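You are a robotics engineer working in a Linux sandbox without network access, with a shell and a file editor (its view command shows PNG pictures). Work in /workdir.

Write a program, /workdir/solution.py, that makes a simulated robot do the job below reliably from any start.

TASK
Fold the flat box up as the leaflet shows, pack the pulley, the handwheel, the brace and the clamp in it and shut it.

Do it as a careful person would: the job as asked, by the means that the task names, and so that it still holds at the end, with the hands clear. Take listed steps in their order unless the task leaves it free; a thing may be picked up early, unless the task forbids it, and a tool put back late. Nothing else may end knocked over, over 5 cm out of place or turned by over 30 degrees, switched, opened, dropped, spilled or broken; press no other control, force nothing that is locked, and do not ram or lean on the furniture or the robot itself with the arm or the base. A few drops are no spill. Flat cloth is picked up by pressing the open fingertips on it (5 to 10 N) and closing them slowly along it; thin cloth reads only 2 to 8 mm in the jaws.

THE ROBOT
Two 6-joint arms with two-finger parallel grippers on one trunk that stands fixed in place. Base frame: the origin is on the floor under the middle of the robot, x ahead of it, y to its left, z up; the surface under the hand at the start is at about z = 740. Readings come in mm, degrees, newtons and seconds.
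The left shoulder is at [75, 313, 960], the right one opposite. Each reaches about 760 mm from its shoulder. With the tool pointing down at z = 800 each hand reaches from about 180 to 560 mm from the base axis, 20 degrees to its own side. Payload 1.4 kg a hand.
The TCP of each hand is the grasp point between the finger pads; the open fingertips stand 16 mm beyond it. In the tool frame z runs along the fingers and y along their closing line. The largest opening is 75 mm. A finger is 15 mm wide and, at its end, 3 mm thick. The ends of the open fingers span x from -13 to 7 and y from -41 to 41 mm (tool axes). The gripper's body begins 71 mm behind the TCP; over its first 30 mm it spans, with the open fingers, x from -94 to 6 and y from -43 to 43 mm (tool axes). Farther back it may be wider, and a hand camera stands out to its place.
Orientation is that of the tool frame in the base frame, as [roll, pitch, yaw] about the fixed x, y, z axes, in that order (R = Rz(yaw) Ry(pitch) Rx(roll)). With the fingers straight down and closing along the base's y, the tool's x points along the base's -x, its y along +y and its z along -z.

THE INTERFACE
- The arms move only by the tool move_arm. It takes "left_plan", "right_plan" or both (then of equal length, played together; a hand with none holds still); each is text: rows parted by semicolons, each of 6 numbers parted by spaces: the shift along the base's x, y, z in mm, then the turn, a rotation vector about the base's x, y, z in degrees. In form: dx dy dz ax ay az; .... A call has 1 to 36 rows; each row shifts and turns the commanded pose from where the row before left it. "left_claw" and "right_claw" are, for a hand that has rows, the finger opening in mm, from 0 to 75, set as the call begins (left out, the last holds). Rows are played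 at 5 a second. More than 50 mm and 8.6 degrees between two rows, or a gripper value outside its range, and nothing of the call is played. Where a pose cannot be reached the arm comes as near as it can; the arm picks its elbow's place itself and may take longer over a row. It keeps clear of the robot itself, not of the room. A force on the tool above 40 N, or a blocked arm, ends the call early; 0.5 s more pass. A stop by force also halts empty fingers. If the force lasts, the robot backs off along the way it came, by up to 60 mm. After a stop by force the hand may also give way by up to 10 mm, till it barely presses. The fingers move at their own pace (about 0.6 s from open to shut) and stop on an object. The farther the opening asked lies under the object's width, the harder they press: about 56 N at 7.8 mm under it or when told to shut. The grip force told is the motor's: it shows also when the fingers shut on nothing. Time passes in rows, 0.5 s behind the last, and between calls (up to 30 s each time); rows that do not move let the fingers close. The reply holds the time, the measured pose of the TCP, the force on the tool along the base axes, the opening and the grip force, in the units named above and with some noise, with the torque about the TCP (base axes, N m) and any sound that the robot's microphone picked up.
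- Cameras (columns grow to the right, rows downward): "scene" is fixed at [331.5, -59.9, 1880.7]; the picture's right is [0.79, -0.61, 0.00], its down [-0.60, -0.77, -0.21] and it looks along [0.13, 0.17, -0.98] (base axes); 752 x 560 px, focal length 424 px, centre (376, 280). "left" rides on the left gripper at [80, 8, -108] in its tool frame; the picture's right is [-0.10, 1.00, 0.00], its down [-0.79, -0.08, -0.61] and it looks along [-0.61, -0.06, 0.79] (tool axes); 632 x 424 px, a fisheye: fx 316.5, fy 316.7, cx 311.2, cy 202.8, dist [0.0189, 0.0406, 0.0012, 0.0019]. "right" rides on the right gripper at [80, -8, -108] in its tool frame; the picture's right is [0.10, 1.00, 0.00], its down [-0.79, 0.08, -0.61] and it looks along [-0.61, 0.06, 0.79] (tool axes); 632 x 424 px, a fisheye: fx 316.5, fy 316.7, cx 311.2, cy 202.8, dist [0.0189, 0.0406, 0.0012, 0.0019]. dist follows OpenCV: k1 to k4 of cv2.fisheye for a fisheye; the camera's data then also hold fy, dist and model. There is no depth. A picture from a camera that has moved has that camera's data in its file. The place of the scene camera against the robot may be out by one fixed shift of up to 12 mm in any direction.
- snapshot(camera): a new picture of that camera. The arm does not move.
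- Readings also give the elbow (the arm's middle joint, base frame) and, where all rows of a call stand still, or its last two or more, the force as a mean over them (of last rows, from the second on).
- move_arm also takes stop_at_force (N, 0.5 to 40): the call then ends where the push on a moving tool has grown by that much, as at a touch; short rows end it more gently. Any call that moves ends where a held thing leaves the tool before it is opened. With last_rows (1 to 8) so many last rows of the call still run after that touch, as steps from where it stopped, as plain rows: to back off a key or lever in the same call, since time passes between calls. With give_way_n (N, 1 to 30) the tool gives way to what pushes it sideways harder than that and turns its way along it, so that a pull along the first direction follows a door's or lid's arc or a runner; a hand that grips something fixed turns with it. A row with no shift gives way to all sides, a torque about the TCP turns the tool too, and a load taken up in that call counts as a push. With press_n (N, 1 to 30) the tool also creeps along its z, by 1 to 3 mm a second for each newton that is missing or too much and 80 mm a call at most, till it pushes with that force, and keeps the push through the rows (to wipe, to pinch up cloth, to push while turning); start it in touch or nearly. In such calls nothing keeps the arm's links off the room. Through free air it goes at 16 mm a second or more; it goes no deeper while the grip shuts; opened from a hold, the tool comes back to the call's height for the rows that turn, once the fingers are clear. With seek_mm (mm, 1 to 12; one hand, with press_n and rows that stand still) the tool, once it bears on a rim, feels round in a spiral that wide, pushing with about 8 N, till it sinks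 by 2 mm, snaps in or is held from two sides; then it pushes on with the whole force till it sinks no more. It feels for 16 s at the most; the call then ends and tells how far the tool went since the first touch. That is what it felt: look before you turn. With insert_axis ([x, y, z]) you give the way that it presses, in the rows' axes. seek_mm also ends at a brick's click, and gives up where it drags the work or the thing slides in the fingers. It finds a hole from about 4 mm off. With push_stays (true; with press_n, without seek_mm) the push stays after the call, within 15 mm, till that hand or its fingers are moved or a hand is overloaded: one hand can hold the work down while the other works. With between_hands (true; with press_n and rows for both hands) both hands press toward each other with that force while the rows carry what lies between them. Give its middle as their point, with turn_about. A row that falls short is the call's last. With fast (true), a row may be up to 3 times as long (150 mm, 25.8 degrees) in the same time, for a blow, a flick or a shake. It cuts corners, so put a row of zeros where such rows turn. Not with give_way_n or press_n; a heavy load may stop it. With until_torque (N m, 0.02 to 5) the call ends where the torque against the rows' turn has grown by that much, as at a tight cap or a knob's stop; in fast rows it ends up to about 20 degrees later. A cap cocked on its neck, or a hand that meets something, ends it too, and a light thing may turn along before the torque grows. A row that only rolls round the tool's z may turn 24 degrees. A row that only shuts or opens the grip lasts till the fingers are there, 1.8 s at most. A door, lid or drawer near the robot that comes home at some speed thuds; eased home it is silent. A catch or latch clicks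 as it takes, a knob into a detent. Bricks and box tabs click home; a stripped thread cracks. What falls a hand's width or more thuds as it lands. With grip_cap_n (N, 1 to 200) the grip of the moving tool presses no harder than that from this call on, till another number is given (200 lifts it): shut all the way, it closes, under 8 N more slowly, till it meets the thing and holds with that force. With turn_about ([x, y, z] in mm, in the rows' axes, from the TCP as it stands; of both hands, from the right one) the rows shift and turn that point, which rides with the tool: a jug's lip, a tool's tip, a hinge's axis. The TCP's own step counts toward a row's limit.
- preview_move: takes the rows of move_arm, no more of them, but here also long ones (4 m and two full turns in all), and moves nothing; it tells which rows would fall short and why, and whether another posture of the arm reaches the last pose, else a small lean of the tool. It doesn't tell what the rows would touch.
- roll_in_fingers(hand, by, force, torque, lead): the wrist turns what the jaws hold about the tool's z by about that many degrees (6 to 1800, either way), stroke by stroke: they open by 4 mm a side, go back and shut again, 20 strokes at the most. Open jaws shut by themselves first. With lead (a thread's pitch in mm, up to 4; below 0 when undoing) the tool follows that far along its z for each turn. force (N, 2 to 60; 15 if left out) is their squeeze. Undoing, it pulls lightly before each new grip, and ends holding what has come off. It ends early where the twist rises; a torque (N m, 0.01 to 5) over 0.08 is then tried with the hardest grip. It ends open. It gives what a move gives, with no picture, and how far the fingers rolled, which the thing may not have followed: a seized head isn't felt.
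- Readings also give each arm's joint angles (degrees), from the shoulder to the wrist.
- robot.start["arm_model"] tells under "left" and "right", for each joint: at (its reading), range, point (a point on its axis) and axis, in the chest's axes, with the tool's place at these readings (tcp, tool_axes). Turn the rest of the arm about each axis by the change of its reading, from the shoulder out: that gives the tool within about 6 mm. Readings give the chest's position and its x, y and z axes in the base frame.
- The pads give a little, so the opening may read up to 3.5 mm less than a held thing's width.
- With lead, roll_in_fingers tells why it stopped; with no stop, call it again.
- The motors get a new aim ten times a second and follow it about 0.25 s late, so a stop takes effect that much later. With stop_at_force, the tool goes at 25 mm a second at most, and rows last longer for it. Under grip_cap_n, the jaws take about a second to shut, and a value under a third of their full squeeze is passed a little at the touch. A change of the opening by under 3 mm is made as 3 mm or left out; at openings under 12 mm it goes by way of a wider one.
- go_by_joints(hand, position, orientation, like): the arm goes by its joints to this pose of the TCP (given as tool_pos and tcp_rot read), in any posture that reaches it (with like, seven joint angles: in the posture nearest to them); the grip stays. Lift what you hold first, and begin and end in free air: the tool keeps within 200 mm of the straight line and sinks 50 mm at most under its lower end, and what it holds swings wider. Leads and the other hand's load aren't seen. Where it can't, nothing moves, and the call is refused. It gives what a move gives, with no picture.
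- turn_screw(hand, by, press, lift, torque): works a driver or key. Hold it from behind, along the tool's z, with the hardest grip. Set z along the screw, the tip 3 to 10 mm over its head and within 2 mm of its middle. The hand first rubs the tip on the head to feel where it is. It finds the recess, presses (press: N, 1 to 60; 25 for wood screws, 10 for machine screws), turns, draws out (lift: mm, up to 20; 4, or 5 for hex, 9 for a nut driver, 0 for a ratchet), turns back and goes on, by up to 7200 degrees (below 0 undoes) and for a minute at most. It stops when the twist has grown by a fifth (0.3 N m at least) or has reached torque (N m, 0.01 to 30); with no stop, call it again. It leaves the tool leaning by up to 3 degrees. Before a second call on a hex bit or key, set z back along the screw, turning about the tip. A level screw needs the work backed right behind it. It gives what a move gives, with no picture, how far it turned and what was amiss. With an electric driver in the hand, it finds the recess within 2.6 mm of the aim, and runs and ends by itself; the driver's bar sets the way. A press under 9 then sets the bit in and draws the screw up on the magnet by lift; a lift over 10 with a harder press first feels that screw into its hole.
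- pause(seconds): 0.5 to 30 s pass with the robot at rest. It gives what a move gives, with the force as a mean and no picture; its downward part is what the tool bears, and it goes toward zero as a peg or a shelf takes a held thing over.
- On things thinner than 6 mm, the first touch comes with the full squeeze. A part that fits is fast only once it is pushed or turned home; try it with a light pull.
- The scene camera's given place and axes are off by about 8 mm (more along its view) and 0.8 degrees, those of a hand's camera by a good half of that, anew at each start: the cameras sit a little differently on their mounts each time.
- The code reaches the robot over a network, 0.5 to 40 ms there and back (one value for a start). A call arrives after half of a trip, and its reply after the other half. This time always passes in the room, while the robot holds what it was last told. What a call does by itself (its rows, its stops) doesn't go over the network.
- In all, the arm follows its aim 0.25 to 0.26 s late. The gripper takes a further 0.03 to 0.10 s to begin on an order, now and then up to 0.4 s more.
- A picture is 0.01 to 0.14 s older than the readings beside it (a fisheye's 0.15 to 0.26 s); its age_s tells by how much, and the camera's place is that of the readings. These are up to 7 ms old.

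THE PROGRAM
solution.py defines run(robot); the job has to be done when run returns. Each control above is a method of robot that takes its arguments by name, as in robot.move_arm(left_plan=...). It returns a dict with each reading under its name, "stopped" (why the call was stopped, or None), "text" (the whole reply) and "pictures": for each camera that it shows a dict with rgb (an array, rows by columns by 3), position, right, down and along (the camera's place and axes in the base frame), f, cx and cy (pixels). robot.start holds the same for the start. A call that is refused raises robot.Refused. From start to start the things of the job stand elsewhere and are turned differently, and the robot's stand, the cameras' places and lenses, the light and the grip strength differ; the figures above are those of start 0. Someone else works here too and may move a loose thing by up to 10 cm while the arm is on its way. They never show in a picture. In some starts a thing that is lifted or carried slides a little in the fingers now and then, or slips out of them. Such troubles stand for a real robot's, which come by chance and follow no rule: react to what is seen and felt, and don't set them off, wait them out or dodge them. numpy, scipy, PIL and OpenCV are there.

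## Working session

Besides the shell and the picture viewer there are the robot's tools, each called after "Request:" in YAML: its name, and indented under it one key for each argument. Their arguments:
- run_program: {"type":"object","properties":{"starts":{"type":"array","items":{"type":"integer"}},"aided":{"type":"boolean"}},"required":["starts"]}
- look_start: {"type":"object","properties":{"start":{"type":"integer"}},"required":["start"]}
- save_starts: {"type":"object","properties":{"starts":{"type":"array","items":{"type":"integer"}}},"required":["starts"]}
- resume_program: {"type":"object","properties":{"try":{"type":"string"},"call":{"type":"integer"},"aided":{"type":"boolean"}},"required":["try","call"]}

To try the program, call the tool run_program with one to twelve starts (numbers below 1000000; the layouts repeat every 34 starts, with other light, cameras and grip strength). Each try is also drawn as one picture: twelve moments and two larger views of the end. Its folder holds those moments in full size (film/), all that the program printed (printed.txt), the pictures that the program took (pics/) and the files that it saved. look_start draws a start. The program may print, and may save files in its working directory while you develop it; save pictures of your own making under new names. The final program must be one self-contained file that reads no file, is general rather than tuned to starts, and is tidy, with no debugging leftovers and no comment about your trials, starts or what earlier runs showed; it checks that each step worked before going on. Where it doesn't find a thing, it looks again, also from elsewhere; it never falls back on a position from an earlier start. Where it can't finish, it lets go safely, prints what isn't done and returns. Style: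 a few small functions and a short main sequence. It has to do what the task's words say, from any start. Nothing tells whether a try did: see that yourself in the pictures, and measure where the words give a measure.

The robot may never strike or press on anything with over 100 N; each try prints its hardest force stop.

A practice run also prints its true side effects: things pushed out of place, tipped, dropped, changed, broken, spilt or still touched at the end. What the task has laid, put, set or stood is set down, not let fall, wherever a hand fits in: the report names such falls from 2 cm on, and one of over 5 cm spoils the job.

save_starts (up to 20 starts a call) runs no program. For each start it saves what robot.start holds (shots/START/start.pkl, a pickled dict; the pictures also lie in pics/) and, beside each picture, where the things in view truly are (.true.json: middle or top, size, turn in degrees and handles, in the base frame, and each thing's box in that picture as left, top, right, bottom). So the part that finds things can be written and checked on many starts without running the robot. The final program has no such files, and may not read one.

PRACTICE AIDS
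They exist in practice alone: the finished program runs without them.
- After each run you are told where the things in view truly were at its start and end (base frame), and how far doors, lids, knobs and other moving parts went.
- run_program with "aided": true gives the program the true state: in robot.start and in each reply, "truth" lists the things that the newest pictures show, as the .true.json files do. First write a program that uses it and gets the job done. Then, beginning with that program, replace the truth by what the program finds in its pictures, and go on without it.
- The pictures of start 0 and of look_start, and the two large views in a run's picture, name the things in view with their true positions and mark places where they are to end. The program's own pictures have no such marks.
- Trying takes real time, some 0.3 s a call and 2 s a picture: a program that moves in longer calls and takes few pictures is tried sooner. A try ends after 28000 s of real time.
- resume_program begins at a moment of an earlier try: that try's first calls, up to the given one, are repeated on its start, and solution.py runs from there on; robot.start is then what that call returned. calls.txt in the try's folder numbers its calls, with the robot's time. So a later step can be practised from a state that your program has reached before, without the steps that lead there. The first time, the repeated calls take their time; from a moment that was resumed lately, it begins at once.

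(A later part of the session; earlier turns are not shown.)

```bash
cd /workdir; cat src/h_walls.py src/i_lid.py; cat dev/tail.py dev/off.py dev/f3.py dev/f4.py dev/mk.sh dev/grid.py
```

```text
# ---------------------------------------------------------------- ears and the double front wall

FRONT = Plane((0, 0), (0, 1), -1, 0)  # the left hand's plane, its camera toward the robot


def fold_ear(job, name):
    """Takes an ear by its faces and swings it inward about its upright hinge, far enough for it to stay."""
    side, point, (_, half), _ = PANELS[name]
    end = np.sign(point[0])

    def swing(lean, early, heading):
        T = rot(-end * Y, job.box.fold[side] - 88)

        def at(angle, z=25.5):
            reach = z * Z + 41 * half * rot(Z, end * half * angle) @ Y
            return Touch([96.5 * end, 81 * half, 1.5] + T @ reach,
                         T @ rot(Z, end * half * max(angle, early)) @ rot(end * X, lean) @ upright(heading))
        return at
    options = sorted(product((0, 10, -10, 20, -20), (0, 15, 30), (90, -90)), key=lambda o: abs(o[0]) / 20 + o[1] / 30)
    lean, early, heading = job.choose('right', options, lambda *o: [swing(*o)(0, 75), *map(swing(*o), range(0, 145, 36))], 4)
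    at, start = swing(lean, early, heading), max(job.box.fold[name], 0)
    job.home('right')
    held = pin(job, *((-60 * end, -165) if half < 0 else (0, -100)), 12, 50)
    job.approach('right', at(start, 75).by(5 * end * X), 60)
    job.move('right', [at(start).by(5 * end * X), at(start)], step=14)
    job.move('right', [at(max(start, early))], 0, hold=3)
    gripped = 1 < job.width('right') < 5
    if gripped:
        job.move('right', [at(angle) for angle in np.linspace(max(start, early), 144, 17)[1:]], hold=1)
        trace(job, name, 'top', job.robot.changes(), job.robot.place())  # dev
        job.wait(10)
        gripped, start = 1 < job.width('right') < 5, 80
        job.move('right', [at(angle) for angle in np.linspace(144, 80, 8)[1:]])
    job.move('right', [at(start), at(start), at(start, 85)], 30, step=15)
    unpin(job, held)
    need(gripped, f'the {name} is not in the fingers')
    job.belief.expect({name: 85}, 5)
    job.belief.loosen(ANGLES[FOLDS.index(side)], 2)
    job.belief.loosen(PLACE, [3, 3, 1])


def hold_wall(job):
    """Takes the near side wall by its faces with the right hand; gives the touch."""
    def held(lean, flip):
        return [Plane((96.5, 50), (1, 0), flip, lean)(x, z, 0) for x, z in ((12, 80), (12, 18), (0, 18))]
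    above, beside, touch = held(*job.choose('right', product((-30, -20, -10), (1, -1)), held))
    job.approach('right', above, 60)
    job.move('right', [beside, touch], step=14)
    job.move('right', [touch], 0, hold=3)
    need(1 < job.width('right') < 5, 'the side wall is not in the fingers')
    return touch


def let_wall_go(job, touch):
    job.move('right', [touch])
    job.move('right', [touch, touch, touch.by(80 * Z)], 40, step=14)
    job.home('right')


def carry(job, goal):
    """Slides the box to a pose by its near side wall."""
    for _ in range(3):
        miss = goal - job.belief.x[PLACE]
        if abs(miss[0]) < 12 and abs(miss[1]) < 15 and abs(wrap(miss[2])) < 6:
            return
        touch = hold_wall(job)
        way = []
        for _ in range(6):
            job.belief.x[PLACE] += np.r_[miss[:2], wrap(miss[2])] / 6
            way.append(job.command('right', touch.by(2 * Z)))
        job.play({'right': way}, 12, 4, 1)
        let_wall_go(job, touch)
        job.belief.loosen(PLACE, [5, 5, 3])
        job.hover('right', job.view('right', (0, 40), range(0, 360, 45)), 75)
        job.look('right')


def raise_front(job):
    """Lifts the box a little, slips the left fingers under the front panel and sweeps it upright."""
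    def sweep(t):
        c, s = np.cos(t), np.sin(t)
        return FRONT(-84 - 44 * c - 5 * s, 0.5 + 44 * s - 3 * c, 55 - 5 * t, 0, (7 * s, 4 * c))
    for _ in range(3):
        if job.box.fold['front'] > 35:
            return
        wall = hold_wall(job)
        job.approach('left', FRONT(-210, 70, 50), 0)
        job.move('left', [FRONT(-205, 29, 50)], step=14, other=[wall.by(35 * Z)])
        job.move('left', [FRONT(-205, 5, 55), FRONT(-160, 5, 55)], step=12)
        job.move('right', [wall, wall.pushing(0, -3, -16)], step=12)
        job.move('left', [FRONT(-130, 8, 55, 0, (3, 1)), *map(sweep, np.radians(range(15, 91, 15)))], hold=1)
        trace(job, 'sweep', job.robot.changes(), job.robot.place())  # dev
        job.wait(10)
        job.move('left', [FRONT(-110, 42, 50), FRONT(-180, 45, 50), FRONT(-210, 70, 50)], step=12)
        let_wall_go(job, wall)
        job.hover('left', job.view('left', (0, -90), (0, 180, 30, 150)))
        job.belief.loosen(PLACE, [4, 4, 1.5])
        job.belief.loosen(ANGLES[[FOLDS.index('rim'), FOLDS.index('inner')]], 3)
        job.look('left', {'front': range(0, 95, 5)})
        job.home('left')
    need(job.box.fold['front'] > 35, 'the front wall does not stay up')


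def on_inner(wall, angle, along, pitch, width, push, inward=0):
    """The touch of the inner finger on the inner wall, along from the top of the front wall, at these angles of both."""
    wall, angle = np.radians([wall, angle])
    normal = np.array([np.sin(angle), np.cos(angle)])
    y, z = [-84 - 48.5 * np.cos(wall) - along * np.cos(angle), 3 + 48.5 * np.sin(wall) + along * np.sin(angle)] - 3 * normal
    return FRONT(y, z, pitch, width / 2, push * normal + [inward, 0])


ROLL = [[(70, 75, 42, 45, 62, 1)] * 2,
        [(90, 95, 42, 45, 62, 4), (90, 120, 41, 42, 62, 6), (88, 145, 39, 38, 62, 6)],
        [(82, 160, 38, 34, 62, 6), (78, 177, 37, 28, 52, 6)],
        [(78, 200, 36, 18, 42, 7, 2)],
        [(80, 225, 35, 10, 33, 7, 5)]]


def roll_front(job):
    """Rolls the inner wall over the ears and down into the box, and presses it till its tabs click."""
    wall, angle = hold_wall(job), job.box.fold['front']
    first = on_inner(angle, angle, 42, 50, 0, 0)
    job.approach('left', first.by([0, -45, 5]), 0)
    job.move('left', [first.by([0, -30, -8]), first, on_inner(65, 70, 42, 50, 0, 1)])
    for stage in ROLL:
        job.move('left', [on_inner(*place) for place in stage], stage[-1][4], step=8)
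        trace(job, 'roll', job.robot.changes(), job.robot.place())  # dev
    job.move('left', [FRONT(-66, 21, 3, 11, (2, -4))], 22, step=8)
    job.move('left', [FRONT(-52, 10, 0, 18)], 36, step=8)
    job.move('left', [FRONT(-60, 10, 0, 13), FRONT(-66, 12, -4, 10), FRONT(-76, 16, -8, 5)], 0, step=8, hold=3)
    width, clicks = job.width('left'), job.clicks
    trace(job, 'pinch', width, job.robot.changes(), job.robot.place())  # dev
    job.move('left', [FRONT(-76, 16, -3, 5)], 0, cap=14, hold=3)
    job.move('left', [FRONT(-76, 13, 0, 5, (0, -8)), FRONT(-76, 9, 2, 5, (0, -14))], step=3, hold=2)
    job.move('left', [FRONT(-76, 9, 0, 5)], 0, hold=3)
    trace(job, 'clicks', clicks, job.clicks, job.robot.changes(), job.robot.place())  # dev
    job.move('left', [FRONT(-61, 15, 0, 20)], 40, hold=3)
    job.move('left', [FRONT(-61, 90, 0, 20)], step=20)
    let_wall_go(job, wall)
    job.belief.expect({'front': 90, 'rim': 81, 'inner': 99, 'near front ear': 90, 'far front ear': 90, 'near side': 89, 'far side': 89}, 1.5)
    job.hover('left', job.view('left', (0, -60), (0, 180, 30, 150)))
    job.belief.loosen(PLACE, [4, 4, 1.5])
    job.look('left')
    job.home('left')


# ---------------------------------------------------------------- back wall and lid

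def on_lid(at, back, lid, along, pitch, finger=0.0, force=(0, 0)):
    """The touch on the lid's outside, along from its hinge, with back wall and lid at these angles."""
    a, g = np.radians([back, back + lid])
    return at(84 + 48 * np.cos(a) + along * np.cos(g) + 4 * np.sin(g),
              0.5 + 48 * np.sin(a) + along * np.sin(g) - 4 * np.cos(g), -pitch, finger, force)


def lid_plane(job, touches):
    """The plane in which the right hand best reaches some touches behind the lid."""
    options = [((0, 0), (0, 1), flip, lean) for lean in (0, 10, 20, 30, -10) for flip in (1, -1)]
    return Plane(*job.choose('right', options, lambda *option: touches(Plane(*option))))


def pin_floor(job):
    """Presses the middle of the floor down with the left hand's shut fingers."""
    job.approach('left', FRONT(-50, 75, 36), 0)
    job.move('left', [FRONT(-5, 15, 36), FRONT(-3, 3, 36), FRONT(-3, 3, 36, 0, (-2, -14))])
    need(job.push('left')[2] < -5, 'the hand does not hold the box down')


LEAVE_FLOOR = [FRONT(-3, 3, 36), FRONT(-15, 29, 48), FRONT(-75, 67, 52), FRONT(-135, 84, 50)]


def look_at_lid(job):
    job.belief.loosen(PLACE, [4, 4, 1.5])
    job.hover('left', job.view('left', (0, 30), (90, 60, 120, 30), 150), 75)
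    job.look('left', {'back': range(0, 100, 5), 'lid': range(-5, 95, 5)})


def stand_lid(job):
    """Slips the right fingers under the flap and lifts lid and back wall, which then stay half way up."""
    at = lid_plane(job, lambda at: [at(350, 60, -50), at(330, 6, -55), on_lid(at, 75, 10, 105, 55), on_lid(at, 90, 20, 38, 58)])
    for _ in range(2):
        if job.box.fold['back'] > 25:
            return
        pin_floor(job)
        job.hover('right', at(350, 60, -50), 0)
        job.move('right', [at(335, 6, -55), at(302, 6, -55), at(300, 6, -55, 0, (-2, 0))], step=14)
        job.move('right', [on_lid(at, back, lid, along, 55, 0, (-push, 0)) for back, lid, along, push in (
            (8, 0, 163, 2), (18, 0, 158, 2), (30, 2, 145, 2), (45, 4, 132, 1), (60, 7, 120, 1), (75, 10, 105, 2),
            (85, 15, 75, 3), (90, 20, 55, 4), (90, 35, 55, 5))], hold=1)
        trace(job, 'lid up', job.robot.changes(), job.robot.place())  # dev
        job.wait(10)
        job.move('right', [on_lid(at, *place, 55) for place in ((80, 12, 70), (65, 8, 110), (52, 6, 135))]
                 + [at(290, 140, -50)], step=14)
        job.move('left', LEAVE_FLOOR, step=14)
        job.home('right', 170)
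        job.belief.expect({'back': 44, 'lid': 10, 'near back ear': 85, 'far back ear': 85}, 3)
        look_at_lid(job)
    need(job.box.fold['back'] > 25, 'the back wall does not stay up')


# ================= development harness
import pickle, time
np.set_printoptions(precision=1, suppress=True, linewidth=200)
_LOG = open('log.txt', 'w'); _V = open('moves.txt', 'w')
TRUE = {'front': 'front wall', 'rim': 'wall top', 'inner': 'inner wall', 'back': 'back wall', 'lid': 'lid', 'flap': 'lid flap', 'near side': 'right side', 'far side': 'left side',
        'near wing': 'right lid wing', 'far wing': 'left lid wing', 'near front ear': 'right front ear', 'far front ear': 'left front ear', 'near back ear': 'right back ear', 'far back ear': 'left back ear'}
class Spy:
    def __init__(s, robot): s.r = robot; s.start = robot.start; s.n = 0; s.T = {}; s.shown = {}; s.log = []; s.take(robot.start); s.Refused = robot.Refused
    def take(s, rep):
        new = {t['name']: t for t in rep.get('truth', [])}; s.T.update(new); s.t = rep.get('time_s', getattr(s, 't', 0))
        if 'flat box' in new: s.new = new
    def __getattr__(s, name):
        if name.startswith('_') or name == 'new': raise AttributeError(name)
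        def call(**k):
            rep = getattr(s.r, name)(**k); s.n += 1; s.take(rep); return rep
        return call
    def folds(s): return {k: s.T['flat box ' + v]['now'] for k, v in TRUE.items() if 'flat box ' + v in s.T}
    def place(s):
        if not hasattr(s, 'new'): return np.zeros(3)
        b = s.new['flat box']; c = complex(*b['centre'][:2]); M = {'right side': 96.5, 'left side': -96.5, 'front wall': -84j, 'back wall': 84j}
        P = np.array([(v, complex(*s.new['flat box ' + n]['pivot'][:2])) for n, v in M.items() if 'flat box ' + n in s.new] + [(0, c)])
        if len(P) < 4: return np.array([c.real, c.imag, b['yaw']])
        m = P.mean(0); e = np.sum((P[:, 1] - m[1]) * np.conj(P[:, 0] - m[0])); e /= abs(e); c = m[1] - e * m[0]
        return np.array([c.real, c.imag, np.degrees(np.angle(e))])
    def changes(s):
        ch = {k: round(v) for k, v in s.folds().items() if abs(v - s.shown.get(k, 0)) > 1.5}; s.shown.update(ch); return ch or ''
def trace(job, *a):
    for f in (_LOG, _V): print(job.robot.n, *a, file=f, flush=True)
def trace_move(job, ways):
    import sys
    f = sys._getframe(2)
    while f.f_code.co_name in ('move', 'fly', 'hover', 'home', 'play', 'approach'): f = f.f_back
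    extra = [l.strip()[:110] for l in job.now['text'].split('\n') if 'reach' in l or 'heard' in l]; ch = job.robot.changes()
    for h in ways:
        q, qa = ik(h, *job.reading(h))[0], ik(h, *job.aim[h])[0]
        job.robot.log.append((job.robot.n, f.f_code.co_name, h, q, qa, job.now[h + '_contact_force'], job.tip(h)))
        print(job.robot.n, f.f_code.co_name, h[0], job.tip(h).round().astype(int), 'F', job.push(h).round().astype(int), 'w', job.width(h), 'g', round(job.grip(h)), (job.now['stopped'] or '')[:70], extra or '', ch, file=_V, flush=True)
    if job.now['stopped'] or any('reach' in e for e in extra): print(job.robot.n, f.f_code.co_name, 'STOP', (job.now['stopped'] or '')[:70], extra or '', file=_LOG, flush=True)
def trace_look(job, what):
    e = job.belief.x[:3] - job.robot.place(); e[2] = wrap(e[2]); F = job.robot.folds()
    print(job.robot.n, 'look', what, job.belief.x[:3], 'err', e, {k: (round(v), round(F[k])) for k, v in job.box.fold.items() if k in F and abs(v - F[k]) > 3} or '', file=_V, flush=True)
def checkpoint(job, name):
    spy = job.robot
    pickle.dump(({k: v for k, v in job.__dict__.items() if k not in ('robot', 'now', 'belief')}, {k: v for k, v in job.now.items() if k != 'pictures'}, {k: v for k, v in job.belief.__dict__.items() if k != 'made'}, spy.n, spy.T, spy.shown), open('cp_%s.pkl' % name.replace(' ', '_'), 'wb'))
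    pickle.dump(spy.log, open('log.pkl', 'wb'))
    trace(job, '== %s t=%.0f' % (name, spy.t), spy.place(), {k: round(v) for k, v in spy.folds().items() if abs(v) > 3})
def begin(robot, run=None, name=None):
    spy = Spy(robot)
    if run is None: return Job(spy)
    job = Job.__new__(Job); d, now, b, spy.n, T, spy.shown = pickle.load(open('/workdir/runs/%s/cp_%s.pkl' % (run, name.replace(' ', '_')), 'rb'))
    job.clicks = 0; job.__dict__.update(d); job.robot, job.now, job.belief = spy, now, Belief(); job.belief.__dict__.update(b); spy.T = {**T, **spy.T}
    return job
def trace_choice(job, hand, best):
    import sys
    name = sys._getframe(2).f_code.co_name
    if name not in ('view', 'press_and_carry') or best[0] < 5: print(job.robot.n, 'choose', name, hand[0], [np.round(v).astype(int).tolist() for v in best[1]], round(best[0]), file=_V, flush=True)
def guarded(job, *steps):
    try:
        for name, step in steps: step(); checkpoint(job, name)
    except Failed as e: trace(job, 'FAILED', e); checkpoint(job, 'failed')
"""offline helpers: exec'd after the sources"""
import glob, json, pickle, os, sys
os.chdir('/tmp')
for f in sorted(glob.glob('/workdir/src/*.py')): exec(open(f).read())
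exec(open('/workdir/dev/tail.py').read())
os.chdir('/workdir')
_LOG = _V = sys.stdout
def shot(path):
    d = json.load(open(path[:-4] + '.json')); d['rgb'] = cv2.imread(path)[..., ::-1].copy(); return d
class Fake:
    Refused = Exception; start = {}
    def snapshot(s, camera): return {'pictures': {camera: shot(s.path)}}
def offline(run, name):
    fake = Fake(); return begin(fake, run, name), fake
def overlay(job, pic, name='view/o.jpg'):
    im = np.ascontiguousarray(pic.data['rgb'][..., ::-1]); im = cv2.resize(im, None, fx=2, fy=2)
    for u, v in job.belief.project(pic, job.box.rims()[0]): cv2.circle(im, (int(2 * u + 1), int(2 * v + 1)), 1, (0, 0, 255), -1)
    cv2.imwrite(name, im); return im
def run(robot):
    job = begin(robot, '084_start0', 'near side')
    guarded(job, ('near wing', lambda: crease(job, 'near wing')), ('flap', lambda: crease(job, 'flap')),
      *[(n, lambda n=n: fold_ear(job, n)) for n in ('far front ear', 'near front ear', 'far back ear', 'near back ear')], ('front', lambda: raise_front(job)))
def tray_pics(job):
    m = np.mean(list(job.parts.values()), 0); spot = (job.box.R.T @ ([*m, TABLE] - job.box.centre))[:2]
    o = job.outward('left', spot); way = np.degrees(np.arctan2(o[1], o[0]))
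    for h in (130, 60):
        job.hover('left', job.view('left', spot, (way, way + 30, way - 30), h), 75); job.picture('left')
def run(robot):
    job = begin(robot, '086_start0', 'front'); job.belief.expect({'near wing': 90}, 3)
    guarded(job, ('C', lambda: carry(job, free_place(job, 360, -90, job.edge + 100))), ('roll', lambda: roll_front(job)), ('lid', lambda: stand_lid(job)), ('pics', lambda: tray_pics(job)))
cd /workdir; cat src/*.py dev/tail.py "$@" > solution.py; python3 -m py_compile solution.py
import sys, cv2, numpy as np, glob
# usage: grid.py cols scale files...
cols=int(sys.argv[1]); sc=float(sys.argv[2]); fs=sys.argv[3:]
ims=[]
for f in fs:
    im=cv2.imread(f); im=cv2.resize(im,None,fx=sc,fy=sc,interpolation=cv2.INTER_AREA if sc<1 else cv2.INTER_CUBIC)
    cv2.putText(im,f.split('/')[-1][:-4],(5,18),0,0.6,(0,255,255),2); ims.append(im)
h=max(i.shape[0] for i in ims); w=max(i.shape[1] for i in ims)
ims=[cv2.copyMakeBorder(i,0,h-i.shape[0],0,w-i.shape[1],0) for i in ims]
while len(ims)%cols: ims.append(np.zeros_like(ims[0]))
cv2.imwrite('/workdir/view/g.jpg',np.vstack([np.hstack(ims[k:k+cols]) for k in range(0,len(ims),cols)]),[1,90])
```

```bash
cd /workdir; ls runs | tail -5; cat runs/087_start0/moves.txt | cut -c1-220; ls runs/087_start0 runs/087_start0/film; grep -n "def roll" -A45 dev/lib3.py | cut -c1-240
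```

```text
083_start0
084_start0
085_start0
086_start0
087_start0
313 choose hold_wall r [-30, 1] 17
314 hold_wall r [108  51  80] F [ 0  0 -1] w 60.0 g 0   
315 look right 0.98/0.5 [ 447.4 -245.3  181.4] err [ 5.3 -4.3 -0.6] {'rim': (5, 8), 'flap': (55, 59), 'near back ear': (85, 81), 'far front ear': (81, 85)}
316 hold_wall r [94 52 19] F [-2  0 -1] w 60.0 g 0   
317 hold_wall r [94 51 19] F [ 2 -2  1] w 2.0 g 56   {'near side': 89}
318 carry r [93 52 20] F [1 0 1] w 2.0 g 56   
319 let_wall_go r [93 52 20] F [-2 -1 -5] w 2.0 g 56   
320 let_wall_go r [94 50 98] F [-1 -1  1] w 40.0 g 0   {'near side': 81}
321 let_wall_go r [111 416 186] F [-1  3  2] w 40.0 g 0   
322 carry r [ 65 -22 130] F [-1 -1 -1] w 75.0 g 0   
323 look right 0.83/0.5 [371.1 -91.1 180.2] err [ 5.5 -3.1 -0.5] {'flap': (55, 58), 'near back ear': (85, 81), 'far front ear': (81, 85)}
323 == C t=898 [ 365.6  -88.  -179.2] {'front': 45, 'rim': 8, 'flap': 58, 'near side': 81, 'far side': 81, 'near wing': 90, 'far wing': 102, 'near front ear': 85, 'far front ear': 85, 'near back ear': 81, 'far back ear':
323 choose hold_wall r [-30, 1] 25
324 hold_wall r [109  50  79] F [ 0  0 -2] w 60.0 g 0   
325 look right 0.94/0.5 [370.8 -90.7 180.2] err [ 5.1 -2.8 -0.6] {'flap': (55, 58), 'near back ear': (85, 81), 'far front ear': (81, 85)}
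326 hold_wall r [94 51 16] F [-2  0 -1] w 60.0 g 0   
327 hold_wall r [95 51 16] F [1 1 1] w 2.0 g 56   {'near side': 89}
328 roll_front l [  -3 -190   71] F [-1  1 -1] w 0.0 g 41   
329 look left 0.92/0.5 [370.8 -90.4 180.2] err [ 2.6 -2.4 -0.5] {'flap': (55, 58), 'near side': (81, 90), 'near front ear': (83, 86), 'near back ear': (85, 81), 'far front ear': (81, 85)}
330 roll_front l [   0 -123   84] F [-4  1  0] w 0.0 g 41   {'front': 62, 'near front ear': 88}
331 roll_front l [   0 -135   67] F [-2  0  0] w 62.0 g 0   {'front': 46, 'near front ear': 86}
331 roll  [ 368.9  -88.  -179.3]
332 roll_front l [  2 -83  49] F [ 3 -1  1] w 62.0 g 0   {'front': 49}
332 roll  [367.6 -91.  179.5]
333 roll_front l [  1 -90  33] F [ 5 -1  1] w 52.0 g 0   {'front': 47}
333 roll  [367.6 -90.8 179.7]
334 roll_front l [  1 -92  24] F [-5  4 -1] w 42.0 g 0   {'front': 54, 'near front ear': 88}
334 roll  [367.6 -90.8 179.7]
335 roll_front l [  1 -91  21] F [-3  5 -3] w 33.0 g 1   {'front': 60, 'rim': 10}
335 roll  [367.6 -90.8 179.7]
336 roll_front l [  2 -87  22] F [ -3   7 -11] w 22.5 g 2   {'front': 69, 'rim': 13, 'inner': 4}
337 roll_front l [  2 -89  18] F [ -4  10 -14] w 37.0 g 3   {'front': 60, 'rim': 20, 'inner': 10}
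338 roll_front l [ -1 -81  25] F [ -5   6 -13] w 3.0 g 56   {'front': 92, 'rim': 9, 'inner': -1, 'near front ear': 157, 'far front ear': 105}
338 pinch 3.0  [368.6 -91.2 179.7]
339 roll_front l [  0 -81  25] F [  3  -2 -15] w 2.8 g 15   {'rim': 6, 'near front ear': 93, 'far front ear': 91}
340 roll_front l [  3 -87  17] F [ -1   1 -33] w 2.8 g 15   {'front': 87, 'near front ear': 89, 'far front ear': 89}
341 roll_front l [  0 -83  23] F [  0   1 -24] w 2.0 g 56   {'front': 89}
341 clicks 0 0  [368.8 -91.2 179.8]
342 roll_front l [  0 -87  20] F [-1  3 -9] w 40.5 g 2   {'front': 64, 'rim': 14, 'inner': 6, 'far front ear': 85}
343 roll_front l [  0 -85  87] F [-1  0  3] w 40.2 g 0   {'front': 72, 'rim': 9, 'inner': 2}
344 let_wall_go r [95 52 16] F [ 0  0 -1] w 2.0 g 56   
345 let_wall_go r [97 51 98] F [2 1 1] w 40.0 g 0   {'front': 59, 'near side': 81}
346 let_wall_go r [119 414 185] F [-1  2  1] w 40.0 g 0   {'front': 57}
347 roll_front l [ 93 -62 128] F [0 1 0] w 40.0 g 0   {'front': 50}
348 look left 0.75/6 [ 373.2 -121.6  179.9] err [ 3.9 -4.6 -0.1] {'front': (90, 50), 'rim': (81, 8), 'inner': (99, 1), 'near side': (89, 81), 'near back ear': (85, 81), 'far side': (88, 80), 'far front ear': (90, 85)}
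349 roll_front l [ 114 -628  186] F [1 1 1] w 40.0 g 0   
349 == roll t=949 [ 369. -117. -180.] {'front': 50, 'rim': 8, 'flap': 58, 'near side': 81, 'far side': 80, 'near wing': 90, 'far wing': 102, 'near front ear': 88, 'far front ear': 85, 'near back ear': 81, 'far back ear':
349 choose lid_plane r [[0, 0], [0, 1], -1, 20] 14
350 pin_floor l [  2 -47  75] F [ 1 -1 -1] w 0.0 g 42   
351 look left 0.56/0.5 [ 373.3 -122.3  179.8] err [ 4.1 -5.3 -0.2] {'front': (90, 50), 'rim': (81, 8), 'inner': (99, 1), 'near side': (89, 81), 'near back ear': (85, 81), 'far side': (87, 80), 'far front ear': (90, 85)}
352 pin_floor l [ 2 -7  0] F [ -1   1 -21] w 0.0 g 42   
353 stand_lid r [  1 348  61] F [ 1  0 -2] w 0.0 g 42   
354 stand_lid r [  0 317   8] F [-2  2 -1] w 0.0 g 0 stopped in row 9 (right hand): the force on the tool passed its limit   
354 FAILED the right hand has met something
354 == failed t=964 [ 369.2 -117.   180. ] {'front': 50, 'rim': 8, 'flap': 58, 'near side': 81, 'far side': 81, 'near wing': 90, 'far wing': 102, 'near front ear': 88, 'far front ear': 85, 'near back ear': 81, 'far back 
runs/087_start0:
calls.txt
cp_C.pkl
cp_failed.pkl
cp_roll.pkl
film
film.png
log.pkl
log.txt
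moves.txt
pics
printed.txt
solution.py

runs/087_start0/film:
00_361s.png
01_401s.png
02_423s.png
03_470s.png
04_526s.png
05_555s.png
06_620s.png
07_655s.png
08_739s.png
09_822s.png
10_870s.png
11_964s.png
47:def roll(d, h='left'):
48-    B = look(d); G = hold_side(d, B, 'right', 1, 50, -30)
49-    def P(y, z, lean, w=0, fy=0, fz=0, x=0):
50-        R = rot(B.R[:, 0], lean) @ flip(tool(B.yaw), h); s = np.sign(R[:, 1] @ B.R[:, 1])
51-        return at(h, B(x, y, z), R, B.R @ [0, fy, fz], y=s * w / 2)
52-    transit(d, h, P(-205, 30, 50), 0)
53-    mv(d, 'right', [G(35)], step=12, tag=' up ')
54-    mv(d, h, [P(-205, 6, 55), P(-160, 6, 55)], step=12, tag=' up ')
55-    mv(d, 'right', [G(0), G(0, (0, -3, -16))], step=12, tag=' up '); B = look(d)
56-    mv(d, h, [P(-130, 9, 55, 0, 3, 1)], step=10, tag='wedge')
57-    arc = lambda t, r=44: P(-84 - r * np.cos(t) - 5 * np.sin(t), 1.5 + r * np.sin(t) - 3 * np.cos(t), 55 - 5 * t, 0, 7 * np.sin(t), 4 * np.cos(t))
58-    mv(d, h, [arc(t) for t in np.radians([15, 30, 45, 60, 75, 90])], step=10, hold=1, tag='sweep'); wait(d); B = look(d)
59-    def top(wall, a, r, lean, w, f, fy=0):
60-        wall, a = np.radians([wall, a]); n = np.array([np.sin(a), np.cos(a)])
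61-        q = np.array([-84 - 48.5 * np.cos(wall) - r * np.cos(a), 4 + 48.5 * np.sin(wall) + r * np.sin(a)]) - 3 * n
62-        return P(*q, lean, w, f * n[0] + fy, f * n[1])
63-    mv(d, h, [P(-104, 50, 50, 0, 2), top(65, 70, 42, 50, 0, 1)], step=10, tag='slide')
64-    mv(d, h, [top(70, 75, 42, 45, 62, 1)], 62, hold=1, tag='open')
65-    mv(d, h, [top(90, 95, 42, 45, 62, 4), top(90, 120, 41, 42, 62, 6), top(88, 145, 39, 38, 62, 6)], step=8, tag='top')
66-    mv(d, h, [top(82, 160, 38, 34, 62, 6), top(78, 177, 37, 28, 52, 6)], 52, step=8, tag='over')
67-    mv(d, h, [top(78, 200, 36, 18, 42, 7, 2)], 42, step=8, tag='down')
68-    mv(d, h, [top(80, 225, 35, 10, 33, 7, 5)], 33, step=8, tag='down'); d.snap('right')
69-    if d.last['left_contact_force'][2] < 25:
70-        mv(d, h, [P(-66, 22, 3, 22, 2, -4)], 22, step=8, tag='close')
71-        mv(d, h, [P(-76, 20, 0, 10, 0, -4)], 0, step=8, hold=3, tag='pinch'); d.snap('right'); d.snap('left'); say(angles(d))
72-        mv(d, h, [P(-61, 20, 0, 40)], 40, hold=3, tag='open');
73-    mv(d, h, [P(-61, 90, 0, 40)], tag='up'); home(d, h); mv(d, 'right', [G(0), G(80)], 40, tag=' up '); home(d, 'right'); look(d); say(angles(d))
```

```bash
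cd /workdir; grep -n "^def " dev/lib3.py dev/lib4.py; awk '/^def shut/{c++} {a[NR]=$0; if ($0 ~ /^def shut/) l=NR} END{for(i=l;i<=NR;i++) print a[i]}' dev/lib4.py | cut -c1-260; cat dev/e37.py | cut -c1-250
```

```text
dev/lib3.py:1:def pin(d, h, P, yaw, F=18, w=60, tmin=0):
dev/lib3.py:8:def ear(d, h, sx, sy, r=41, z=27, top=144):
dev/lib3.py:26:def flip(R, h):
dev/lib3.py:28:def hold_side(d, B, h, sx, y, lean):
dev/lib3.py:33:def wait(d, t=10): d.note(d.r.pause(seconds=t))
dev/lib3.py:34:def turn(d, h, hx, hy, ang, th0, top, r=33):
dev/lib3.py:47:def roll(d, h='left'):
dev/lib4.py:9:def folds(d):
dev/lib4.py:11:def frame(B, name, A):
dev/lib4.py:17:def grip(h, B, name, A, pt, ax, k, F=(0, 0, 0), back=0, tiltn=0):
dev/lib4.py:22:def hold_front(d, B, h='left', lean=40, x=0, F=12):
dev/lib4.py:26:def pin_wall(d, B, h='left', lean=40, F=12):
dev/lib4.py:31:def best_of(h, options, poses):
dev/lib4.py:33:def pin_floor(d, B, h='left', lean=40, F=14, y=-15):
dev/lib4.py:38:def wing(d, B, h, sx, top=155):
dev/lib4.py:46:def scissor(d, h, hx, hy, ang, L, z0=60, lam=22, F=16, wend=17, extra=((12, 14),)):
dev/lib4.py:59:def bite(d, hx, hy, ang, L, name, h='right', F=21):
dev/lib4.py:99:def push(d, hx, hy, ang, L, name, h='right', lam=15, top=115, H0=6):
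dev/lib4.py:114:def pin_at(d, h, x, y, lean, F=20, ang=90):
dev/lib4.py:119:def lidpt(a, b, s, off=4):
dev/lib4.py:121:def close_lid(d, h='right', x=45):
dev/lib4.py:134:def remember(d):
dev/lib4.py:139:def shut(d, h='right', x=0):
dev/lib4.py:151:def remember(d):
dev/lib4.py:156:def raise_lid(d, h='right', top=70):
dev/lib4.py:163:def shut(d, h='right', x=0):
dev/lib4.py:189:def need(ok, what):
dev/lib4.py:191:def stand_lid(d, h='right', x=0):
dev/lib4.py:199:def shut(d, h='right', x=0):
dev/lib4.py:226:def shut(d, h='right', x=0):
dev/lib4.py:255:def pin1(d, h, x, y, lean=45, F=24):
dev/lib4.py:259:def crease(d, hx, hy, ang, L, name, lean, h='right', lam=15, H0=7, hold=0):
dev/lib4.py:276:def crease(d, hx, hy, ang, L, name, lean, h='right', lam=12, H0=7, hold=0, F=18):
def shut(d, h='right', x=0):
    B = look(d); A = folds(d); a0, b0 = A['back'], A['lid']
    def Q(y, z, lean, w=0, fy=0, fz=0):
        R = rot(B.R[:, 0], lean) @ flip(tool(B.yaw), 'left'); s = np.sign(R[:, 1] @ B.R[:, 1])
        return at('left', B(0, y, z), R, B.R @ [0, fy, fz], y=-s * w / 2)
    transit(d, 'left', Q(-45, 70, 36), 0); mv(d, 'left', [Q(-5, 15, 36), Q(-3, 3, 36), Q(-3, 3, 36, 0, 0, -6), Q(-3, 3, 36, 0, 0, -12)], step=10, tag='pin')
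    def P(k, t, y, z, lean, fy=0, fz=0):
        R = rot(B.R[:, 1], t) @ rot(B.R[:, 0], -lean) @ tool(B.yaw + k); s = np.sign(R[:, 1] @ B.R[:, 1])
        return at(h, B(x, y, z), R, B.R @ [0, fy, fz], y=-s * 37.5)
    y0, z0 = lidpt(a0, b0, 135)
    o = best_of(h, [(k, t) for t in (0, 10, 20, 30) for k in (0, 180)], lambda *o: [P(*o, y0 + 60, z0 + 10, 50), P(*o, *lidpt(75, 10, 105), 50), P(*o, *lidpt(90, 20, 48), 50), P(*o, *lidpt(90, 70, 50), 45)])
    transit(d, h, P(*o, y0 + 60, z0 + 10, 50), 75); mv(d, h, [P(*o, y0 + 20, z0, 50)], step=14, tag='behind')
    mv(d, h, [P(*o, *lidpt(a, b, s), 50, -f) for a, b, s, f in ((a0, b0, 135, 0), (60, 10, 120, 1), (75, 12, 100, 2), (85, 15, 70, 3), (90, 20, 52, 4), (90, 30, 50, 4))], step=10, hold=1, tag='slide'); B = look(d); need(folds(d)['back'] > 80, 'back')
    mv(d, h, [P(*o, *lidpt(90, b, 50), lean, fy, fz) for b, lean, fy, fz in ((35, 50, -4, -2), (45, 48, -3, -3), (52, 46, -2, -4))], step=4, hold=1, tag='fold'); d.snap('scene'); say(folds(d))
    d.path({'left': [Q(-3, 3, 36), Q(-25, 33, 36), Q(-75, 75, 40), Q(-135, 90, 40)], h: [P(*o, *lidpt(90, 54, 50), 45, -1, -4)]}, step=14, tag='leave'); B = look(d); say(folds(d))
    mv(d, h, [P(*o, *lidpt(90, 66, 52), 43, 0, -4)], step=4, hold=1, tag='fold')
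    B = look(d); say(folds(d)); w = 32
    mv(d, 'left', [Q(-135, 125, 35, w), Q(-95, 125, 35, w)], w, step=20, tag=' up ')
    mv(d, 'left', [Q(-95, 87, 35, w, 0, -1)], step=8, hold=1, tag='take'); d.snap('left')
    for y, z, f in ((-82, 83, 2), (-72, 79, 4), (-66, 77, 5)):
        d.path({'left': [Q(y, z, 35, w, f, -1)], h: [P(*o, *lidpt(90, 66, 52), 43, -f, -2)]}, step=6, hold=1, tag='die')
    B = look(d); say(folds(d))
    need(folds(d)['flap'] > 95, 'flap')
    d.path({'left': [Q(-67, 65, 35, w, 4, -2), Q(-68, 52, 35, w, 4, -3), Q(-70, 49, 35, w, 3, -6)], h: [P(*o, *lidpt(90, 80, 52), 38, -4, -3)]}, step=4, hold=1, tag='tuck'); d.snap('scene'); say(folds(d))
    mv(d, h, [P(*o, *lidpt(90, 86, 52), 34, -2, -10)], step=4, hold=1, tag='press')
    d.path({'left': [Q(-90, 70, 35, w), Q(-110, 95, 35, w)], h: [P(*o, *lidpt(90, 88, 52), 34, 0, -12)]}, step=6, tag='out'); B = look(d); say(folds(d))
    mv(d, 'left', [Q(-60, 85, 30), Q(-58, 53, 30), Q(-58, 51, 30, 0, 0, -12)], 0, step=8, hold=1, tag='home!'); wait(d); look(d); say(folds(d))
    mv(d, h, [P(*o, 33, 60, 34), P(*o, 80, 120, 40)], step=12, tag='off'); mv(d, 'left', [Q(-58, 55, 30), Q(-90, 110, 30)], step=8, tag='off')
    home(d, 'left'); home(d, h); look(d); say(folds(d)); wait(d, 30); d.snap('scene'); say(folds(d))
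def pin1(d, h, x, y, lean=45, F=24):
    B = Box(d); R = rot(B.R[:, 0], lean) @ flip(tool(B.yaw), h); P = lambda z, f=0: at(h, B(x, y, z), R, -f * Z)
    transit(d, h, P(75), 0); mv(d, h, [P(10), P(3)] + [P(3, F * k / 3) for k in (1, 2, 3)], step=10, tag='pin')
    return lambda: mv(d, h, [P(3), P(80)], step=15, tag=' up ')
def crease(d, hx, hy, ang, L, name, lean, h='right', lam=15, H0=7, hold=0):
    B = Box(d); u = rot(Z, ang) @ B.R[:, 0]; H = B(hx, hy, 1.5); v = np.cross(Z, u)
    def P(k, lean, lam, th, f=0, out=0, dz=0, fz=0):
        R0 = rot(B.R[:, 0], -lean) @ tool(B.yaw + ang + k); s = np.sign(R0[:, 1] @ u); t = np.radians(th)
        phi = np.interp(th, [0, 45, 90, 120], [-lam, -lam, -5, 0]); R = rot(v, -phi) @ R0
        r = L - np.interp(th, [0, 20, 60, 90, 180], [0, 0, 4, 11, 13]); e = np.cos(t) * u + np.sin(t) * Z
        p = H + r * e + 1.5 * (np.sin(t) * u - np.cos(t) * Z) + out * u + dz * Z
        if th < 90: p = H + L * e + 1.5 * u + (np.interp(th, [0, 30, 90], [1.5, 4, 11])) * R[:, 2] + out * u + dz * Z
        return at(h, p, R, -f * u + fz * Z, y=s * 25)
    o = best_of(h, [(k, lean, m) for m in (lam, 10, 5, 0) for k in (90, -90)], lambda *o: [P(*o, 0, 0, 10, 30), P(*o, 0), P(*o, 120, 5)])
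    transit(d, h, P(*o, 0, 0, 10, 25), 50); mv(d, h, [P(*o, 0, 0, 10, 3), P(*o, 0, 0, 10, 0, -4)], step=8, tag='down')
    mv(d, h, [P(*o, 0, 3, 0, 0, -3), P(*o, 0, H0 + 2, 0, 0, -2)], step=8, hold=1, tag='load')
    for ths in ((5, 10), (20, 30), (45, 60), (75, 90, 105)): mv(d, h, [P(*o, t, H0, fz=2 * (t < 50)) for t in ths], step=4, turn=4, tag='push'); d.snap('scene'); say('   ', folds(d).get(name), Box(d).c[:2], round(Box(d).yaw, 1))
    need(folds(d)[name] > 50, name)
    mv(d, h, [P(*o, t, f, fz=fz) for t, f, fz in ((120, H0 - 1, -2), (135, H0 - 2, -4), (150, 3, -6), (165, 1, -8), (172, 0, -12))], step=4, turn=4, tag='over'); d.snap('scene'); say('   ', folds(d).get(name))
    if hold: wait(d, hold)
    mv(d, h, [P(*o, 150), P(*o, 120), P(*o, 90), P(*o, 70), P(*o, 70, 0, 0, 45)], step=12, tag='off'); d.snap('scene'); say('   ', folds(d).get(name))
def crease(d, hx, hy, ang, L, name, lean, h='right', lam=12, H0=7, hold=0, F=18):
    B = Box(d); u = rot(Z, ang) @ B.R[:, 0]; H = B(hx, hy, 0); v = np.cross(Z, u); yaw = B.yaw + ang
    def pose(x, z, phi, y, fx=0, fz=0, yf=None):
        R = rot(v, -phi) @ R0; F = fx * u + fz * Z
        return cmd_of(h, tip(H + x * u + (z - .5) * Z + .11 * F, R, s * y), R, F, (0, s * (y if yf is None else yf), 16))
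    opts = []
    for m in (lam, 8, 4, 0):
        for k in (90, -90):
            R0 = rot(B.R[:, 0], -lean) @ tool(yaw + k); s = np.sign(R0[:, 1] @ u); a = L - 71
            g = margin(h, [pose(a, 15, -5, -37.5), pose(a, 3, 22, -30, -2, -F), pose(L, 20, -m, 30, -5), pose(-30, 10, 0, 30)])
            opts.append((min(g, 5) + m / 100, g, m, R0, s))
    _, g, lam, R0, s = max(opts, key=lambda o: o[0]); say(name, 'margin', round(g), 'lam', lam)
    W = lambda: d.last[h + '_gripper_width']; G = lambda: d.last[h + '_grip_force']
    def finger(y):
        p, R = true_of(h, *d.pose(h)); q = p + R @ [0, s * y * W() / 2, 16] - H; return np.array([q @ u, q[2]])
    def go(poses, claw=None, **k):
        Dev.show = lambda *a: None; mv(d, h, poses, claw, **k); Dev.show = show
        if d.last['stopped']: say(d.n, d.last['stopped'][:70])
    def st(): d.snap('scene'); return '%s w%.0f g%.0f fz%.0f th%.0f |' % (finger(1).round(), W(), G(), d.last[h + '_contact_force'][2], folds(d).get(name, -9))
    def pinned(phi, w, fx=-7): return pose(a, z, phi, -w / 2, fx, -F)
    def level(): return z - np.clip((F + 3 - d.last[h + '_contact_force'][2]) / 3, -2, 2)
    gap, phi, z = 3.5, -4, 3
    transit(d, h, pose(L + gap, 20, phi, 37.5), 75)
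    for attempt in range(5):
        x = L + gap; a = x - 75
        go([pose(x, 15, phi, 37.5), pose(x, 4, phi, 37.5), pose(x, 0, phi, 37.5, 0, -2)] + [pose(a, 3, phi, -37.5, 0, -f, -22) for f in (9, 16)], step=6); b0 = finger(1)[0]
        go([pose(a, 3, phi, -(75 - j) / 2, -1, -16, -26) for j in np.linspace(0, 7, 9)], 55, grip_cap_n=10); say('  pinch', st())
        if G() > 4: break
        if b0 - finger(1)[0] < 8: phi += 1.2; gap -= 1
        else: phi -= 1; gap += 2
        go([pose(a, 3, -2, -30, 0, -6), pose(a, 3, -2, -30), pose(a, 20, -2, -37.5)], 75, grip_cap_n=200, step=8)
    a = finger(-1)[0] + 1; out = []
    def step(p, dw, claw, cap, fx, n=4):
        nonlocal phi, z
        w = W(); go([pinned(phi + (p - phi) * j, w - dw * j, fx) for j in np.linspace(0, 1, n + 1)[1:]], np.clip(w - claw, 0, 75), grip_cap_n=cap); phi = p; z = level(); out.append(st())
    for k, p in enumerate((4, 10, 14)):
        step(p, 1, (5, 8)[k % 2], 15, -7)
        if G() < 2 or d.last['stopped']: break
    say('  lift', *out); out = []; w = W(); x0, z0 = finger(1)
    go([pose(x0, z0, 14, w / 2, -H0 - 1, -6, -w / 2), pose(x0, z0, 8, w / 2, -H0, 0), pose(x0 - 1, z0 + 2, -lam, w / 2, -H0, 2)], w, step=4, turn=4); out.append(st()); w = W()
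    def P(th, f=0, fz=0, up=0):
        t = np.radians(th); phi = np.interp(th, [0, 45, 90, 120], [-lam, -lam, -min(lam, 5), 0]); r = L - np.interp(th, [25, 45, 90, 180], [0, 4, 11, 13])
        if th < 90: x, z = L * np.cos(t) + 1.5, 1.5 + L * np.sin(t) - np.interp(th, [25, 45, 90], [3, 8, 11]); x -= np.tan(np.radians(-phi)) * 8
        else: x, z = r * np.cos(t) + 1.5 * np.sin(t), 1.5 + r * np.sin(t) - 1.5 * np.cos(t)
        return pose(x, z + up, phi, w / 2, -f, fz)
    for ths in ((35, 45), (60, 75), (90, 105)): go([P(t, H0, 2 * (t < 50)) for t in ths], step=4, turn=4); out.append(st())
    say('  push', *out, Box(d).c[:2], Box(d).yaw); out = []
    need(folds(d)[name] > 50, name)
    for seg in (((120, H0 - 1, -2), (135, H0 - 2, -4)), ((150, 3, -6), (165, 1, -8), (172, 0, -12))): go([P(*a) for a in seg], step=4, turn=4); out.append(st())
    if hold: wait(d, hold)
    go([P(150), P(120), P(90), P(70), P(70, up=45)], step=12); out.append(st()); say('  over', *out, Box(d).c[:2], Box(d).yaw)
def run(robot):
    d = Dev(robot); d.resume('075_start5', 15); d.B = B = Box(d); remember(d); B = look(d)
    for pin, args in (((-60, -50), (96.5, 55, 0, 48.2, 'sideR', 10)), ((0, 45), (93.5, 225, 0, 38.3, 'wingR', 0))):
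        up = pin1(d, 'left', *pin); look(d)
        try: crease(d, *args)
        except Fail: d.by('right', 60 * Z)
        up(); home(d, 'right'); look(d)
    d.save()
```

```bash
cd /workdir; sed -n 1,40p dev/lib4.py | cut -c1-260; grep -v "^ *$" runs/074_start0/printed.txt | cut -c1-250 | tail -50
```

```text
# panel: parent, point on hinge (flat coordinates), direction in which the panel extends
HINGE = {'front': ('floor', (0, -84), (0, -1)), 'top': ('front', (0, -132.5), (0, -1)), 'inner': ('top', (0, -139), (0, -1)),
         'back': ('floor', (0, 84), (0, 1)), 'lid': ('back', (0, 132), (0, 1)), 'flap': ('lid', (0, 290), (0, 1))}
for s_, n_ in ((1, 'R'), (-1, 'L')):
    HINGE.update({'side' + n_: ('floor', (96.5 * s_, 0), (s_, 0)), 'wing' + n_: ('lid', (93.5 * s_, 200), (s_, 0)),
                  'fear' + n_: ('side' + n_, (120 * s_, -81), (0, -1)), 'bear' + n_: ('side' + n_, (120 * s_, 81), (0, 1))})
TRUE = {'front': 'front wall', 'top': 'wall top', 'inner': 'inner wall', 'back': 'back wall', 'lid': 'lid', 'flap': 'lid flap', 'sideR': 'right side', 'sideL': 'left side',
        'wingR': 'right lid wing', 'wingL': 'left lid wing', 'fearR': 'right front ear', 'fearL': 'left front ear', 'bearR': 'right back ear', 'bearL': 'left back ear'}
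def folds(d):
    T = things(d); return {k: T['flat box ' + v]['now'] for k, v in TRUE.items() if 'flat box ' + v in T}
def frame(B, name, A):
    """(origin, R): flat coordinates (z=0 at mid thickness) -> base"""
    if name == 'floor': return B(0, 0, 1.5), B.R
    par, H, u = HINGE[name]; o, R = frame(B, par, A); H = np.r_[H, 0]
    Q = rot(np.cross(np.r_[u, 0], Z), A.get(name, 0))
    return o + R @ (H - Q @ H), R @ Q
def grip(h, B, name, A, pt, ax, k, F=(0, 0, 0), back=0, tiltn=0):
    """face grip with the fingertips at flat point pt, tool z along in-plane direction ax (deg), closing along k*normal"""
    o, R = frame(B, name, A); z = rot(Z, ax) @ X; y = k * Z
    T = R @ rot(np.cross(z, Z), tiltn) @ np.c_[np.cross(y, z), y, z]
    return at(h, o + R @ np.r_[pt, 0][:3] - back * T[:, 2] + 1.5 * Z, T, F)
def hold_front(d, B, h='left', lean=40, x=0, F=12):
    R = rot(B.R[:, 0], lean) @ flip(tool(B.yaw), h)
    P = lambda y, z, f=0: at(h, B(x, y, z), R, -f * Z)
    transit(d, h, P(-50, 75), 0); mv(d, h, [P(-10, 25), P(-10, 3)] + [P(-10, 3, F * k / 3) for k in (1, 2, 3)], step=10, tag='pin')
def pin_wall(d, B, h='left', lean=40, F=12):
    R = rot(B.R[:, 0], lean) @ flip(tool(B.yaw + 90), h)
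    P = lambda z, f=0: at(h, B(0, -80, z), R, -f * Z)
    transit(d, h, P(80), 60); mv(d, h, [P(52)] + [P(52, F * k / 3) for k in (1, 2, 3)], step=10, tag='pin')
    return lambda: mv(d, h, [P(52), P(110)], step=15, tag=' up ')
def best_of(h, options, poses):
    S = [(min(margin(h, poses(*o)), 8) - i * .01, o) for i, o in enumerate(options)]; m, o = max(S); say('   choose', o, 'margin', round(m)); return o
def pin_floor(d, B, h='left', lean=40, F=14, y=-15):
    R = rot(B.R[:, 0], lean) @ flip(tool(B.yaw + 90), h)
    P = lambda y, z, f=0: at(h, B(0, y, z), R, -f * Z)
    transit(d, h, P(y - 10, 75), 60); mv(d, h, [P(y, 3)] + [P(y, 3, F * k / 3) for k in (1, 2, 3)], step=10, tag='pin')
    return lambda: mv(d, h, [P(y, 3), P(y - 20, 90)], step=15, tag=' up ')
def wing(d, B, h, sx, top=155):
    n = 'wingR' if sx > 0 else 'wingL'; d.snap('scene'); A = {**d.F, **folds(d)}; d.F = A; w0 = A[n]
    G = lambda k, ax, g, w, back=0, a=None: grip(h, B, n, {**A, 'back': A['back'] + g, n: w}, (sx * 119, 252), ax, k, back=back)grep: runs/074_start0/printed.txt: No such file or directory
```

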